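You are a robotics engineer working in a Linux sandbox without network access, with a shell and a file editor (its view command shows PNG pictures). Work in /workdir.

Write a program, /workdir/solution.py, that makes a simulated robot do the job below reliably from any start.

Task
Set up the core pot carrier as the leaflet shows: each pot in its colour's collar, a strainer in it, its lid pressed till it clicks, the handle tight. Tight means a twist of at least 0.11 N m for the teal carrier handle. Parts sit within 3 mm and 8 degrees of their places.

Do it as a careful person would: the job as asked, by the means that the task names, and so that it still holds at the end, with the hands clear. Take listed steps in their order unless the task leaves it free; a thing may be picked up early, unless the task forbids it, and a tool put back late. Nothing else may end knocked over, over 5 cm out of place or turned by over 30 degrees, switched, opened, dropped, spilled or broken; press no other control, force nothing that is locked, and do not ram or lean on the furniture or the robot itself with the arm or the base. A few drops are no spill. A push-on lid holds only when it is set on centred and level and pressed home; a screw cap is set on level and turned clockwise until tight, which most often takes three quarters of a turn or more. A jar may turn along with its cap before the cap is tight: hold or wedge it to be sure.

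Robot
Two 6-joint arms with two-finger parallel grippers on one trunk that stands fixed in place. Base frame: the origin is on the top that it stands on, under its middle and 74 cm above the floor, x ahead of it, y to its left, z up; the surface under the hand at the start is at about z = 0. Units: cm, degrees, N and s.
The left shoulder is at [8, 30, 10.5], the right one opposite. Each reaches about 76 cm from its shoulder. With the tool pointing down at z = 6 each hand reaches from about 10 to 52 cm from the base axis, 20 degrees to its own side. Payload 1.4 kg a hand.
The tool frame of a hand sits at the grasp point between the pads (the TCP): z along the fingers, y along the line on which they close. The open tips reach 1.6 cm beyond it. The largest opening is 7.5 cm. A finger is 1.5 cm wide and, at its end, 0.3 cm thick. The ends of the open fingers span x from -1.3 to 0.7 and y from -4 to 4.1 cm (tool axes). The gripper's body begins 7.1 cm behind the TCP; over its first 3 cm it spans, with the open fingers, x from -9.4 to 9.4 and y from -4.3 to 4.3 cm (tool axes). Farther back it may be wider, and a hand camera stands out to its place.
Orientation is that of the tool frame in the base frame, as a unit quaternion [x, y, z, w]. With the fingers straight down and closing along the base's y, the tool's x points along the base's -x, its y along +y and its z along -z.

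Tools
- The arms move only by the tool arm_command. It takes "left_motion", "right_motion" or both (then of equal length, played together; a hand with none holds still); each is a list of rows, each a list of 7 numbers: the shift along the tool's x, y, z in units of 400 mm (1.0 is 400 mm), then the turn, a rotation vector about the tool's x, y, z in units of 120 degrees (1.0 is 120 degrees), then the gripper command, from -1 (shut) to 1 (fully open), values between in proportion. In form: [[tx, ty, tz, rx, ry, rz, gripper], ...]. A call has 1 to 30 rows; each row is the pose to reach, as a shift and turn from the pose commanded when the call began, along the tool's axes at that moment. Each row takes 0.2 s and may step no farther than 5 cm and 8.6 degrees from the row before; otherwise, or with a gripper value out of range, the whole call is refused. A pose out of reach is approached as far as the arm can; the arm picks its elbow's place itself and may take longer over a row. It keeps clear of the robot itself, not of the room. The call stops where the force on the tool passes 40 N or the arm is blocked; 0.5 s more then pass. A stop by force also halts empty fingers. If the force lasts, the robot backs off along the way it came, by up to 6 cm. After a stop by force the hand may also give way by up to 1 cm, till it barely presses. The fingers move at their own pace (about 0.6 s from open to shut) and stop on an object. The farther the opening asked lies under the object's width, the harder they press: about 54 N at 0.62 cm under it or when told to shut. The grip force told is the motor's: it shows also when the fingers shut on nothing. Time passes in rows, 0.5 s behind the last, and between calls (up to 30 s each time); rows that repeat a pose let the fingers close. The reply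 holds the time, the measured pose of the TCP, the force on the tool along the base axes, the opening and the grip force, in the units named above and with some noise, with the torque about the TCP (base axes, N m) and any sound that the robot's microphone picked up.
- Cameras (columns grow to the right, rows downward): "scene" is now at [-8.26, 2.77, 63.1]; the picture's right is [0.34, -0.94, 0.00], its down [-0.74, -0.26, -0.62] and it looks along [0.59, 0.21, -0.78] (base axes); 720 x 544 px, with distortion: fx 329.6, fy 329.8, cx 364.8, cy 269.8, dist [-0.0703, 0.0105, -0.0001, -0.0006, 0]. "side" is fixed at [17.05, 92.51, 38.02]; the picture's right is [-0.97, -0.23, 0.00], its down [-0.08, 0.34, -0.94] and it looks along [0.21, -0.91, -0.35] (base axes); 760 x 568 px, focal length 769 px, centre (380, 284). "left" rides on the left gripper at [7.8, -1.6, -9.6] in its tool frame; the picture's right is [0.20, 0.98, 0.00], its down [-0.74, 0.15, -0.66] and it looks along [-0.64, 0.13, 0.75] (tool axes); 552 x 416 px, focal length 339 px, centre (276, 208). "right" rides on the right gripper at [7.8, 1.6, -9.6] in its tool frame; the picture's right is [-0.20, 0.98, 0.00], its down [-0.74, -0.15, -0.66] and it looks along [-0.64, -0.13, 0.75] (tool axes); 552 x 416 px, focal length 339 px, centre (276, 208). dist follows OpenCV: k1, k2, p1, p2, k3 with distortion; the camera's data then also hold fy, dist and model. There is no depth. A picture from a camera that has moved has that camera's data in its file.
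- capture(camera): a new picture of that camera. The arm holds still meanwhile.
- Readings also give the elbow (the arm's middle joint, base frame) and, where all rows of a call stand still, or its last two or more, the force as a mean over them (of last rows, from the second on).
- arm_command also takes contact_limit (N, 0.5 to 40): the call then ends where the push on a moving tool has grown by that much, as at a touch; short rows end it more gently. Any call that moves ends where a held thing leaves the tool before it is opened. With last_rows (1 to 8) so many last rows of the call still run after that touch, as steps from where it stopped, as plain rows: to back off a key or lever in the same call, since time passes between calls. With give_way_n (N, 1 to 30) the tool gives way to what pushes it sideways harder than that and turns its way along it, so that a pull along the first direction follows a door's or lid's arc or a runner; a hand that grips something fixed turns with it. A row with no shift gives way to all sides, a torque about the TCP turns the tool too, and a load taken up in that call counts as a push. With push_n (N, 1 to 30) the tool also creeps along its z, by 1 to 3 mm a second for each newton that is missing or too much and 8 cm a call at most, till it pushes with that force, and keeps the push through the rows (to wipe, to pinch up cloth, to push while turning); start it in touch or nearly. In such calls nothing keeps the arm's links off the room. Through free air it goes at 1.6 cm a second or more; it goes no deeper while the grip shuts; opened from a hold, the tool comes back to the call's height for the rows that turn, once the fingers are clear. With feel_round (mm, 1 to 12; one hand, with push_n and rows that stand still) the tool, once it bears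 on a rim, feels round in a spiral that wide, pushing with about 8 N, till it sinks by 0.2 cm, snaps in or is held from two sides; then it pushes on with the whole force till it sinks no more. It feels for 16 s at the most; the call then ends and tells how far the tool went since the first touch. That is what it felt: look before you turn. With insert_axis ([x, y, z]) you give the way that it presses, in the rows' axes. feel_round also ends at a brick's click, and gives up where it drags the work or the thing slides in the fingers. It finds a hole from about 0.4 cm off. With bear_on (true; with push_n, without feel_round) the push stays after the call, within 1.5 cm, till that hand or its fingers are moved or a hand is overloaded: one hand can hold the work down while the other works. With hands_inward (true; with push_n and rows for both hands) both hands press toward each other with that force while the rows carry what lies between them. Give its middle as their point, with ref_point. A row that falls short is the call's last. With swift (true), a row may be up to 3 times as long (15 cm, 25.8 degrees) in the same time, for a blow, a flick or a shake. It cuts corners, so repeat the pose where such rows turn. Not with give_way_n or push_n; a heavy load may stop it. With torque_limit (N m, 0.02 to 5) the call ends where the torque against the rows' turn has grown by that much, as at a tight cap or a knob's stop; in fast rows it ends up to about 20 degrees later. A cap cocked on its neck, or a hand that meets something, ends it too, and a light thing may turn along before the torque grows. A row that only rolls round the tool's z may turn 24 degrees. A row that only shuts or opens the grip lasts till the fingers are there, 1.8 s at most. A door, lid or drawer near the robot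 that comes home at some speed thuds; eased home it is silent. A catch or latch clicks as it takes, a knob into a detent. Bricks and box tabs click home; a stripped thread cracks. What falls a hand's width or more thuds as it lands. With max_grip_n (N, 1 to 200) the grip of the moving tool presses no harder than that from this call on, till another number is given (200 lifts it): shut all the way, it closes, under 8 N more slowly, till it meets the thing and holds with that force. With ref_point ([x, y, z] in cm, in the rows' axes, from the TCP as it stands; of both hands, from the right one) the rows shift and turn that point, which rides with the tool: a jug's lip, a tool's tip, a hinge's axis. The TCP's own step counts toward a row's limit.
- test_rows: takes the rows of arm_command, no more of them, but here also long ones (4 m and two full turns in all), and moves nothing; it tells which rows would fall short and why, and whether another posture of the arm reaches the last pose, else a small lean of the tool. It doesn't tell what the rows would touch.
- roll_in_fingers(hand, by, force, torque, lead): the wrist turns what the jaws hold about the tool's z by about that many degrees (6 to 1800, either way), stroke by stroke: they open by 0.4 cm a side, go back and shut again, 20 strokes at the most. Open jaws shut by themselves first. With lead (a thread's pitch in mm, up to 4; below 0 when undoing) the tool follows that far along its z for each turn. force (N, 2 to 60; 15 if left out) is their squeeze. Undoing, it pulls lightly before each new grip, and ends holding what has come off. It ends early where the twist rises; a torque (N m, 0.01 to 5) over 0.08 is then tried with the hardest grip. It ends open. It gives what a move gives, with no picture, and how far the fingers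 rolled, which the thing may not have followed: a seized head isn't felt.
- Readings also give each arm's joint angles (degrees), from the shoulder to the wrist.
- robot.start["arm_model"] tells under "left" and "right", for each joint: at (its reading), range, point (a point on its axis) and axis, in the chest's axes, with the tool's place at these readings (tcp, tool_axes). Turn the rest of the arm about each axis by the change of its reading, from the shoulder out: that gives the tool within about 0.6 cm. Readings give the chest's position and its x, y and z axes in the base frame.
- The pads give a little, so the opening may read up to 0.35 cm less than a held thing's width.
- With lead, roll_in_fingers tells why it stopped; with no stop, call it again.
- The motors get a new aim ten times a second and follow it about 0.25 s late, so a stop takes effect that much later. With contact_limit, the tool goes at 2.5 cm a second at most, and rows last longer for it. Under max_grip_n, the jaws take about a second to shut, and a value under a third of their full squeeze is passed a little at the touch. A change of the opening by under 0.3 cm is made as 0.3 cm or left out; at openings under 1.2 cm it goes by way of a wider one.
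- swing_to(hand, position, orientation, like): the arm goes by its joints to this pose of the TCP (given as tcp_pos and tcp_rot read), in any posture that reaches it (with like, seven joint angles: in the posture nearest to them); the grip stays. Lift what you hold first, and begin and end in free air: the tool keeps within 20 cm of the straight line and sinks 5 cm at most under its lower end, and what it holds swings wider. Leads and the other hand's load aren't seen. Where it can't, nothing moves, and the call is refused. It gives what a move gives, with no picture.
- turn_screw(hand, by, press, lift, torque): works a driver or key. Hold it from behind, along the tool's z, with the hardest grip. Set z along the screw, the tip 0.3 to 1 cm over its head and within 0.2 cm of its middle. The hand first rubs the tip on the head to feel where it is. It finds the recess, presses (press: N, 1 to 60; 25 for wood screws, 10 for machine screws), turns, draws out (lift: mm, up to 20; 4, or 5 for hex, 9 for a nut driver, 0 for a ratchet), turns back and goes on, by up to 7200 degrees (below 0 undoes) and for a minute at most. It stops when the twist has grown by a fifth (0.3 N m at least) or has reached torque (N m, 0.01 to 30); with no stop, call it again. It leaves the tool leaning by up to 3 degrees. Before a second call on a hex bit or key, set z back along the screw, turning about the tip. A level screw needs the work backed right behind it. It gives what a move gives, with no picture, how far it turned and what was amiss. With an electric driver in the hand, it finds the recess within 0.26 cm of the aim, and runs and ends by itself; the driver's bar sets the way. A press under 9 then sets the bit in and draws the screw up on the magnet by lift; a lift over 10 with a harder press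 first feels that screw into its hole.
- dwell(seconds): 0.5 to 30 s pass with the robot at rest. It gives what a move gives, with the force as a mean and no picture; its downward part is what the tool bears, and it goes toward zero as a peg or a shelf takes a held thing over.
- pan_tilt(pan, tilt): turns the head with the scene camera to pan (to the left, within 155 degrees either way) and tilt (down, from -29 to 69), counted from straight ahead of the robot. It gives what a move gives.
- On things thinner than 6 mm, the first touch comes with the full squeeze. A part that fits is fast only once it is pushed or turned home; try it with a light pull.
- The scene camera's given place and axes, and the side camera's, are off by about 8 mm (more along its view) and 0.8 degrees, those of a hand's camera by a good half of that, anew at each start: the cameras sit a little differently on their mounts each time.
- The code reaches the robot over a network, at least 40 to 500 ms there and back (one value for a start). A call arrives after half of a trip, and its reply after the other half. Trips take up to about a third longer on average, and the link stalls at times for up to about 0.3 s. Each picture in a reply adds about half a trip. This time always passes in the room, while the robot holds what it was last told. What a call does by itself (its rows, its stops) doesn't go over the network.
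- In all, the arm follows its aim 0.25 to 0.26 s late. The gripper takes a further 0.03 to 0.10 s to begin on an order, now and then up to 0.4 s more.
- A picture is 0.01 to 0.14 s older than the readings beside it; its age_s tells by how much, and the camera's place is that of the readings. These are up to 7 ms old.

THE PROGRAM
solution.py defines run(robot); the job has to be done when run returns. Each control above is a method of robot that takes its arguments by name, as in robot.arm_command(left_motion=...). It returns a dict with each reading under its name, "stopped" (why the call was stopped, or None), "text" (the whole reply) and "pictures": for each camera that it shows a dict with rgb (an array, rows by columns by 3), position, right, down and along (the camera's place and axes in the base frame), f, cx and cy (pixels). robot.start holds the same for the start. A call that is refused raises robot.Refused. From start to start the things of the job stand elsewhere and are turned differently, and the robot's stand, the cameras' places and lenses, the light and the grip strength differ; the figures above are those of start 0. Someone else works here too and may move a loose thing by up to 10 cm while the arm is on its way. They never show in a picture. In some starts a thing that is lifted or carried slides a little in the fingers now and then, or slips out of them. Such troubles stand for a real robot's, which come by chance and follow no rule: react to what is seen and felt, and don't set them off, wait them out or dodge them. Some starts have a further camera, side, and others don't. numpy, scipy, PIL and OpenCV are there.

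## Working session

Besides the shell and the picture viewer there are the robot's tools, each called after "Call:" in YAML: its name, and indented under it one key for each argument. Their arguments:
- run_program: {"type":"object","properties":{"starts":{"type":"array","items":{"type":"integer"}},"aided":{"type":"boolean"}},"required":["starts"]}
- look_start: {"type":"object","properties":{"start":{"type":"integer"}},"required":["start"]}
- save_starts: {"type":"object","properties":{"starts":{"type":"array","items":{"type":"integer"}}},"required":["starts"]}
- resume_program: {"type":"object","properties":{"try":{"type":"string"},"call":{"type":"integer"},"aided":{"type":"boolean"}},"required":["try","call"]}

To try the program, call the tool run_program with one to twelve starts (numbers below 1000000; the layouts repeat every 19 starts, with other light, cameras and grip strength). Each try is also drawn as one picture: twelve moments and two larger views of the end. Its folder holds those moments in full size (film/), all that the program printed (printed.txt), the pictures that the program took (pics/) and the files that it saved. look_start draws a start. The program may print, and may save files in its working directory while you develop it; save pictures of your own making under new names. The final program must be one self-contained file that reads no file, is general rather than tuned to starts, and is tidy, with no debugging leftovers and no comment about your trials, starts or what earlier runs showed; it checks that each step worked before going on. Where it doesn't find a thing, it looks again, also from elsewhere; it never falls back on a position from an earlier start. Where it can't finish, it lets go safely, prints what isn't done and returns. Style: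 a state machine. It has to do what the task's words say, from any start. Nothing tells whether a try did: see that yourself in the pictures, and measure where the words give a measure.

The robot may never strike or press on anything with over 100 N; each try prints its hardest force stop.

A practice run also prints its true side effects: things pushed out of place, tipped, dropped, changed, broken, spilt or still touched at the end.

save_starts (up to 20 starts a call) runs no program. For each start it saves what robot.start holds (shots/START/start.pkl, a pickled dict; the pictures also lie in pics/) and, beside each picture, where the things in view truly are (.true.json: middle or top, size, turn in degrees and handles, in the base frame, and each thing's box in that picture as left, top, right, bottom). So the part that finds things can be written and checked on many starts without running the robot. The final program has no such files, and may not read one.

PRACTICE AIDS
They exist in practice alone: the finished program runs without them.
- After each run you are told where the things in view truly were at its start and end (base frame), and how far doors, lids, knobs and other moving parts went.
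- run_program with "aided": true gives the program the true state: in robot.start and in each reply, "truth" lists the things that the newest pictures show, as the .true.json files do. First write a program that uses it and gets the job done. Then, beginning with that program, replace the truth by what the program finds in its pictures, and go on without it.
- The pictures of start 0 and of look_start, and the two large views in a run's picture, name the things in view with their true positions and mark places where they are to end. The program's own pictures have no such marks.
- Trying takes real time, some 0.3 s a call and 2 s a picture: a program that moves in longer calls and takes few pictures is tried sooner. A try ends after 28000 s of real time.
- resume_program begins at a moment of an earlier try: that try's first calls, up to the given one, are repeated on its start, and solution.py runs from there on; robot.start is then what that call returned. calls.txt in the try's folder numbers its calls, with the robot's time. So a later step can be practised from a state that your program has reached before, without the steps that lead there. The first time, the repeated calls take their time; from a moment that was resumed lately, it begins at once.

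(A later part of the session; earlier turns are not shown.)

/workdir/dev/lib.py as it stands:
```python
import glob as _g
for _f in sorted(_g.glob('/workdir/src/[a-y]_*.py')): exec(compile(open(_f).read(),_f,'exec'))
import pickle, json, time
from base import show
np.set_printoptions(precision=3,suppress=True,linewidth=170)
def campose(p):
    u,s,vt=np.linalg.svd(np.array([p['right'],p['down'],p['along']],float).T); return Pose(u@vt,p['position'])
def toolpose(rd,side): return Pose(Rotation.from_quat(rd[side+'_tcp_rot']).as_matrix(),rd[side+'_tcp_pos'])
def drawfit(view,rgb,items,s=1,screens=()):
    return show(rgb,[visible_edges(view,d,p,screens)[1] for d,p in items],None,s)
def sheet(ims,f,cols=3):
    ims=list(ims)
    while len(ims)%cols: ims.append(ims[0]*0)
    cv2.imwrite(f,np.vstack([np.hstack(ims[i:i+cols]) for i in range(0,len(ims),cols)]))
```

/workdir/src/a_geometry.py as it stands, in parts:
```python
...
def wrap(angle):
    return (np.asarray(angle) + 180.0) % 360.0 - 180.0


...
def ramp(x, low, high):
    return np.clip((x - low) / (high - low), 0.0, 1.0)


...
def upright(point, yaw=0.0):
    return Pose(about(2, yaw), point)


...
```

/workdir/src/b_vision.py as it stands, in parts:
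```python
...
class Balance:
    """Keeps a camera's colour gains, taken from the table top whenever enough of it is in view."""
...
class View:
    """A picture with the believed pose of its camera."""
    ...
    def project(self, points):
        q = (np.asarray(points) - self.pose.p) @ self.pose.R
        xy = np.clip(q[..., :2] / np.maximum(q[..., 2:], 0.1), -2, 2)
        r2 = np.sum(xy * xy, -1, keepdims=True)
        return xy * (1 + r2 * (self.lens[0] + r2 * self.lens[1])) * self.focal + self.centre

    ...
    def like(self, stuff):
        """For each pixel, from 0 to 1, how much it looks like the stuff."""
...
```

```bash
cd /workdir/dev && cat > t6.py <<'E'
from lib import *
ims=[]
for i in (1,8,13,18):
    d=pickle.load(open(f'../shots/{i}/start.pkl','rb')); ims.append(d['pictures']['scene']['rgb'][...,::-1]); print(i,d['head pan, tilt'],d['pictures']['scene']['position'],list(d['pictures']))
sheet(ims,'../tmp/a.png',2)
for i in range(19):
    d=pickle.load(open(f'../shots/{i}/start.pkl','rb')); print(i,d['head pan, tilt'],np.round(d['pictures']['scene']['position'],1),'side' in d['pictures'],d['left_tcp_pos'],d['right_tcp_pos'])
E
python t6.py
```

```text
1 [-20.4, 58.8] [-9.11 -2.57 62.11] ['scene', 'right', 'left', 'side']
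8 [-31.8, 59.2] [-9.79 -3.86 62.  ] ['scene', 'right', 'left', 'side']
13 [-5.9, 56.4] [-8.4  -0.79 62.41] ['scene', 'right', 'left', 'side']
18 [-26.1, 55.2] [-9.01 -3.42 62.57] ['scene', 'right', 'left', 'side']
0 [19.7, 51.4] [-8.3  2.8 63.1] True [39.83, 29.59, 11.47] [39.93, -29.62, 12.55]
1 [-20.4, 58.8] [-9.1 -2.6 62.1] True [39.61, 29.61, 11.2] [39.82, -29.63, 11.89]
2 [-5.5, 52.4] [-7.9 -0.8 63. ] True [29.22, 37.48, 12.92] [39.84, -29.62, 11.89]
3 [-9.9, 48.3] [-7.6 -1.5 63.6] True [39.76, 29.62, 11.22] [39.89, -29.67, 11.87]
4 [-27.8, 53.0] [-8.9 -3.8 62.9] True [39.85, 29.61, 10.49] [18.8, -62.74, 11.64]
5 [-26.2, 52.3] [-8.7 -3.6 63. ] True [39.91, 29.62, 11.7] [39.93, -29.62, 11.9]
6 [5.9, 49.8] [-7.6  0.9 63.3] True [39.75, 29.59, 12.64] [39.82, -29.62, 12.57]
7 [-27.6, 56.1] [-9.2 -3.6 62.4] True [39.87, 29.62, 10.94] [39.86, -29.66, 11.71]
8 [-31.8, 59.2] [-9.8 -3.9 62. ] True [39.85, 29.6, 10.58] [15.91, -54.06, 12.31]
9 [-24.6, 55.9] [-9.  -3.2 62.5] True [39.7, 29.64, 11.04] [39.86, -29.72, 11.72]
10 [-22.2, 54.1] [-8.7 -3.  62.7] True [39.8, 29.62, 12.57] [18.59, -62.53, 12.1]
11 [-20.7, 45.7] [-7.8 -3.1 64. ] True [39.89, 29.65, 11.22] [39.88, -29.67, 11.9]
12 [-14.7, 44.5] [-7.4 -2.3 64.1] True [39.83, 29.63, 12.45] [39.78, -29.66, 12.64]
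13 [-5.9, 56.4] [-8.4 -0.8 62.4] True [30.56, 29.7, 13.44] [39.85, -29.6, 11.91]
14 [-27.8, 47.7] [-8.4 -4.  63.6] True [39.69, 29.66, 11.22] [39.84, -29.68, 11.91]
15 [14.2, 63.1] [-9.4  1.7 61.5] True [39.5, 29.67, 12.06] [39.7, -29.63, 12.68]
16 [-10.1, 64.8] [-9.6 -1.2 61.4] True [39.74, 29.65, 11.24] [39.86, -29.64, 11.87]
17 [-5.9, 54.0] [-8.1 -0.8 62.7] True [29.35, 37.75, 11.8] [39.94, -29.61, 11.9]
18 [-26.1, 55.2] [-9.  -3.4 62.6] True [39.97, 29.63, 10.87] [18.8, -63.05, 11.8]
```

View /workdir/tmp/a.png

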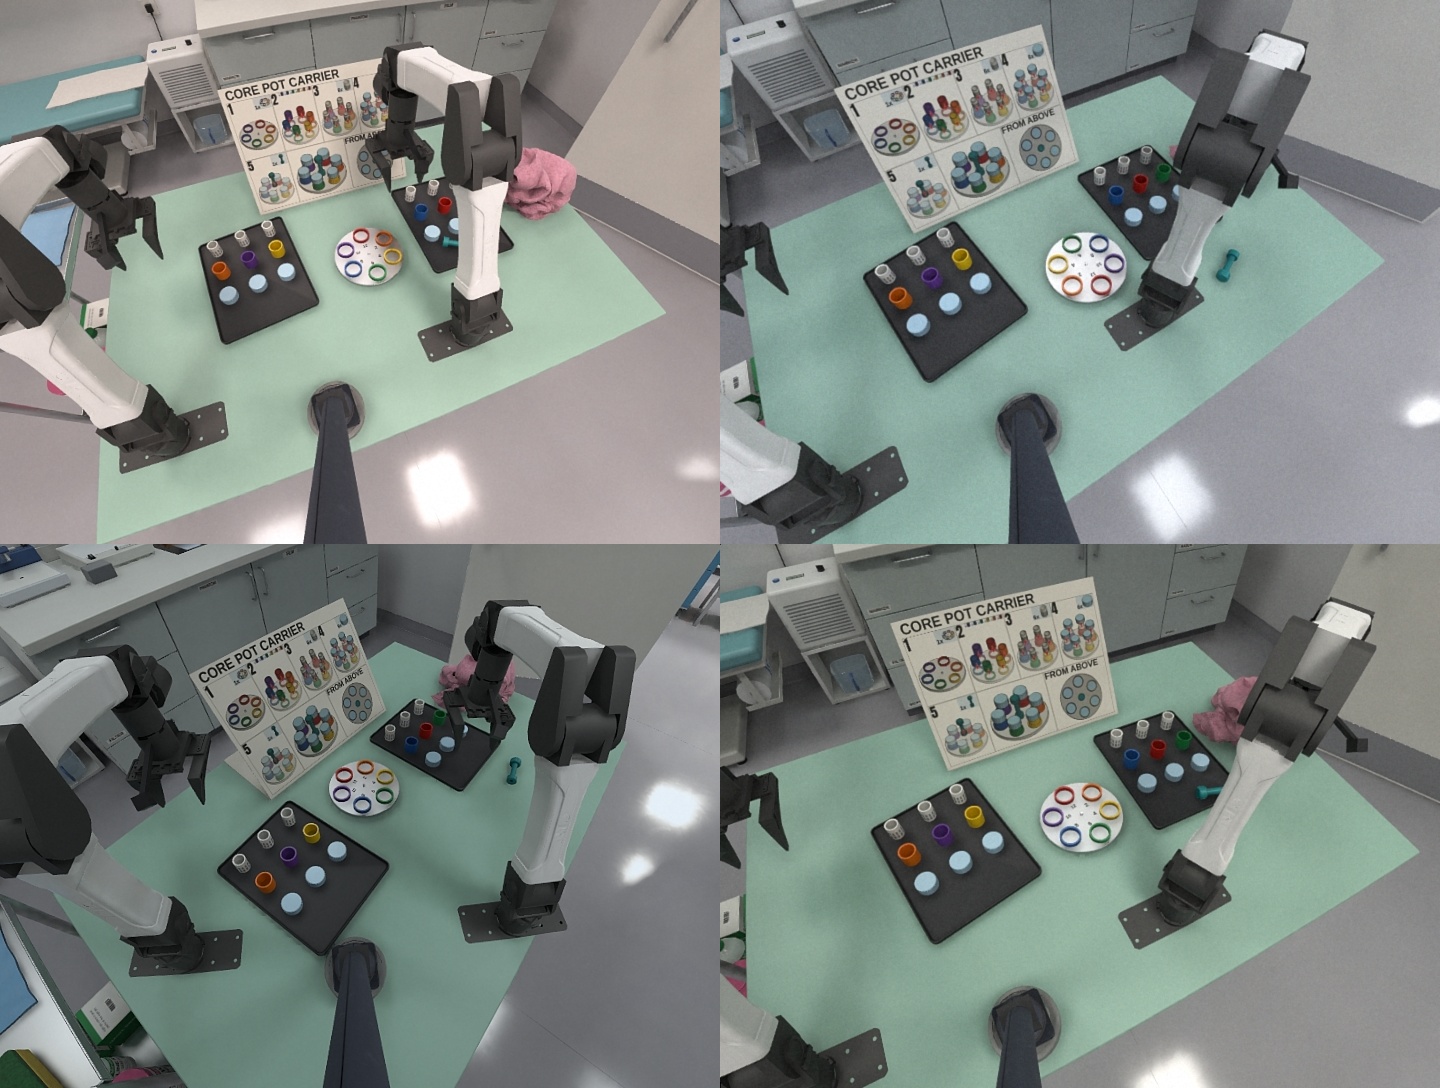

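```bash
cd /workdir/dev && cat > t6.py <<'E'
from lib import *
from scipy.optimize import least_squares
C={8:[(193,235),(360,163),(114,86),(330,26)],18:[(228,226),(398,169),(170,78),(374,32)],13:[(268,255),(386,166),(189,126),(344,54)]}
for i,c in C.items():
    d=pickle.load(open(f'../shots/{i}/start.pkl','rb')); p=d['pictures']['scene']; v=View(p,campose(p),Balance())
    def res(x):
        P=upright([x[0],x[1],0],x[2]); w,h,l=x[3:6]; t=[h*np.sin(np.radians(l)),0,h*np.cos(np.radians(l))]
        Q=np.array([(0,w/2,0),(0,-w/2,0),(t[0],w/2,t[2]),(t[0],-w/2,t[2])])
        return (v.project(P(Q))-c).ravel()
    r=least_squares(res,[45,-15,0,38,27,25]); print(i,r.x,r.fun.std())
    b=np.array(c[0])*.5+np.array(c[1])*.5
    h,s,val=v.hsv
    for q in (np.array(c[0])*.9+np.array(c[3])*.1, np.array(c[1])*.95+np.array(c[2])*.05,np.array(c[2])*.5+np.array(c[3])*.5+[20,6]): x,y=q.astype(int); print('   ',h[y,x],s[y,x],val[y,x])
ims=[]
for i in (0,2,3,5,6,9,11,15,16):
    d=pickle.load(open(f'../shots/{i}/start.pkl','rb')); p=d['pictures']['scene']; v=View(p,campose(p),Balance()); h,s,val=v.hsv
    paper=ramp(abs(wrap(h-50)),45,25)*ramp(s,0.03,0.06)*ramp(s,0.3,0.22)*ramp(val,0.3,0.45)
    im=np.dstack([v.like('tray'),v.like('table'),paper])*255; im[...,0]=np.maximum(im[...,0]*.5,v.like('cloth')*255); im[...,2]=np.maximum(im[...,2],v.like('cloth')*255)
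    ims.append(cv2.resize(im.astype(np.uint8),None,fx=.6,fy=.6,interpolation=cv2.INTER_AREA))
sheet(ims,'../tmp/a.png',3)
E
python t6.py
```

```text
8 [ 47.855 -17.521  -2.573  41.353  29.843  25.028] 1.4357016510800265
    119.99968 0.110179804 0.46092236
    38.849648 0.041436266 0.75807416
    47.120796 0.042182583 0.58337605
18 [ 52.833 -21.898  -0.671  41.385  29.715  28.647] 0.3527994962615316
    131.617 0.17072351 0.44003662
    36.81886 0.043176785 0.7288541
    39.00396 0.045119043 0.49221626
13 [53.213  0.91  40.753 41.617 30.318 30.131] 1.0302599042318763
    91.62794 0.061778728 0.53902394
    29.014442 0.05630726 0.73721004
    24.034533 0.050715365 0.7514702
```

View /workdir/tmp/a.png

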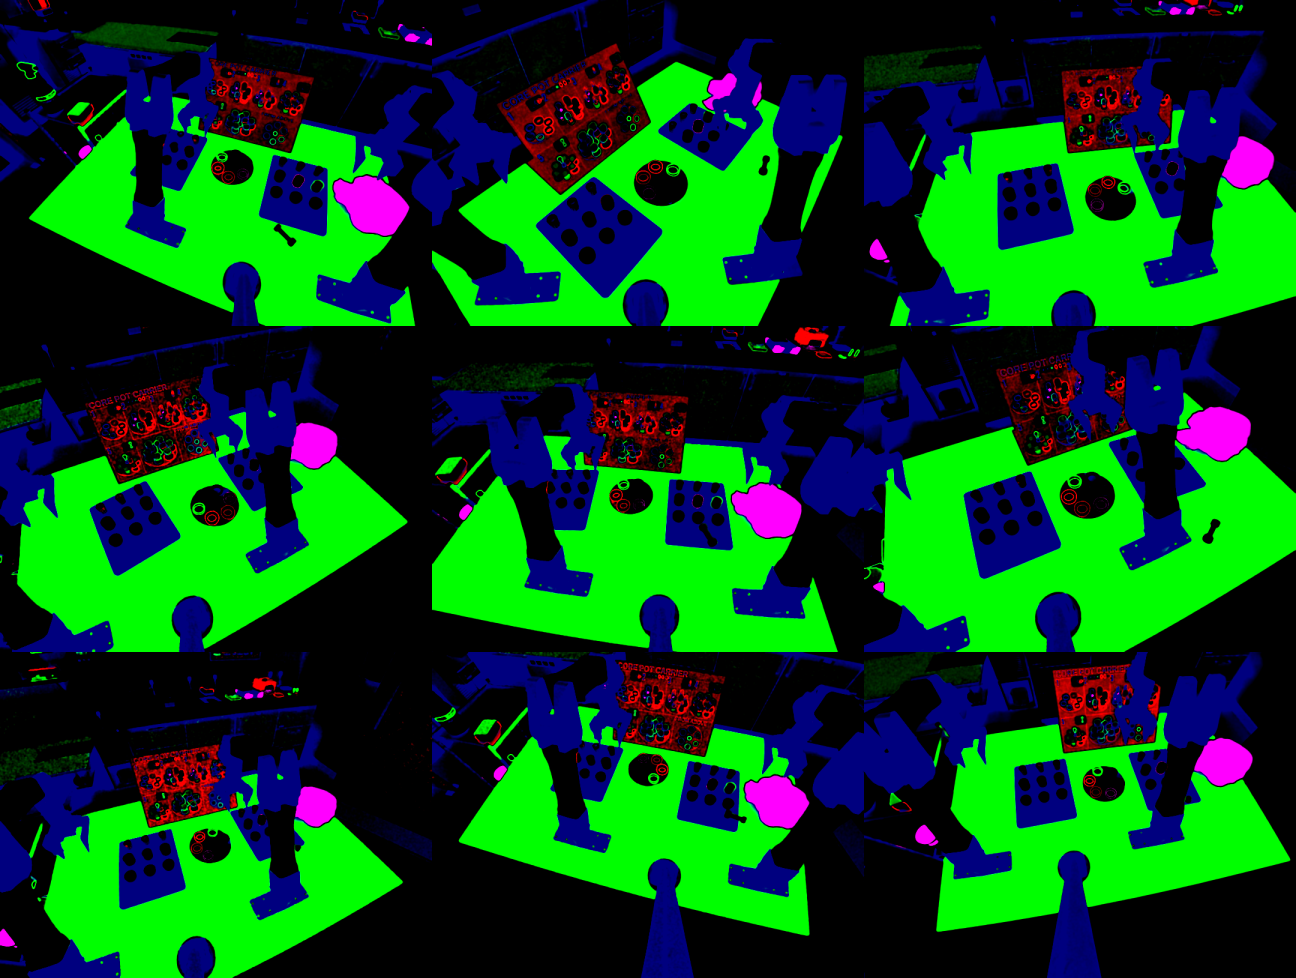

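```bash
cd /workdir/dev && python t4.py | grep -E "==|off\+sag"; python - <<'E'
import pickle
t=pickle.load(open('../runs/005_start0/tests.pkl','rb')); print(type(t),len(t)); print(str(t[0] if isinstance(t,list) else list(t.items())[0])[:900])
E
grep -n "test_rows" -B12 -A6 ../runs/005_start0/solution.py | tail -40
```

```text
== 1 right 24 [ 7.782  1.541 -9.616] [0.054 0.045 0.021] [-0.642 -0.134  0.755]
off+sag rms [0.03  0.056 0.031 0.076 0.075 0.115] off [ 0.2 -0.2 -1.9  0.5 -0.1 -1.3] sag [0.04 0.29 0.22 1.9 ] mnt [ 0.07 -0.28 -0.3 ] [ 0.4 -0.1  0.1] sc -0.000
== 6 left 24 [ 7.809 -1.619 -9.709] [0.022 0.018 0.022] [-0.644  0.134  0.754]
off+sag rms [0.061 0.056 0.04  0.073 0.129 0.146] off [-0.4 -0.9 -0.5  0.1 -1.  -0.3] sag [0.08 0.09 0.83 2.34] mnt [ 0.16 -0.25 -0.18] [ 0.2 -0.4  0.1] sc -0.000
== 13 right 24 [ 7.788  1.568 -9.618] [0.033 0.036 0.019] [-0.643 -0.132  0.754]
off+sag rms [0.047 0.05  0.036 0.068 0.09  0.092] off [ 0.1 -1.7  0.6 -0.5 -0.7 -0.2] sag [ 0.1  -0.02  0.87  2.72] mnt [-0.15 -0.06  0.63] [-0.2 -0.   0. ] sc -0.000
== 8 right 23 [ 7.749  1.649 -9.619] [0.044 0.059 0.022] [-0.643 -0.134  0.754]
off+sag rms [0.065 0.115 0.058 0.104 0.231 0.126] off [ 0.9 -4.   2.5 -1.3 -0.5  3.7] sag [ 0.4  -0.35  2.05  2.17] mnt [0.71 0.21 0.2 ] [ 0.4 -0.2  0. ] sc -0.000
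<class 'list'> 90
(0, 0, 3, 'in', "right hand would fall short: row 12, 13, 14, 15, 16, 17, 18, 19, 20, 21, 22 (row 12: the arm would meet the robot's body; short by 1.0 cm and 0.0 degrees; no clear posture reaches the last pose from here)")
26-        s.p=p; s.R=R; s.g=g; s.rd=rd
27-        say(s.side,'go',np.round(p,2),'err',np.round(rd[s.side+'_tcp_pos']-p,2),np.round(np.degrees((Rot.from_quat(rd[s.side+'_tcp_rot'])*R.inv()).as_rotvec()),1),rd[s.side+'_ft_force'],rd['stopped'],rd['time_s'],round(time.time()-t,2))
28-        LOG.append(('go',s.side,s.p.copy(),s.R.as_quat(),rd))
29-        return rd
30-    def cap(s,cam=None,tag=''):
31-        rd=s.r.capture(camera=cam or s.side); LOG.append(('cap',s.side,tag,s.rd,rd)); return rd
32-def run(robot):
33-    L=Arm(robot,'left'); R=Arm(robot,'right')
34-    LOG.append(('start',robot.start))
35-    R.go(R.pol(0,28,18),down(0,15))
36-    def test(A,poses):
37-        rows=[list(A.R.inv().apply(p-A.p)/40)+list(np.degrees((A.R.inv()*Q).as_rotvec())/120)+[1] for p,Q in poses]
38:        return robot.test_rows(**{A.side+'_motion':rows})
39-    T=[]
40-    for roll in (0,45,90,-90,110):
41-        for lean in (0,15,30):
42-            for z in (3,6,10):
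43-                rd=test(R,[(R.pol(0,r,z),down(roll,lean)) for r in np.arange(26,4,-1.)]); T.append((roll,lean,z,'in',rd['text']))
44-                rd=test(R,[(R.pol(0,r,z),down(roll,lean)) for r in np.arange(38,67,1.)]); T.append((roll,lean,z,'out',rd['text']))
```

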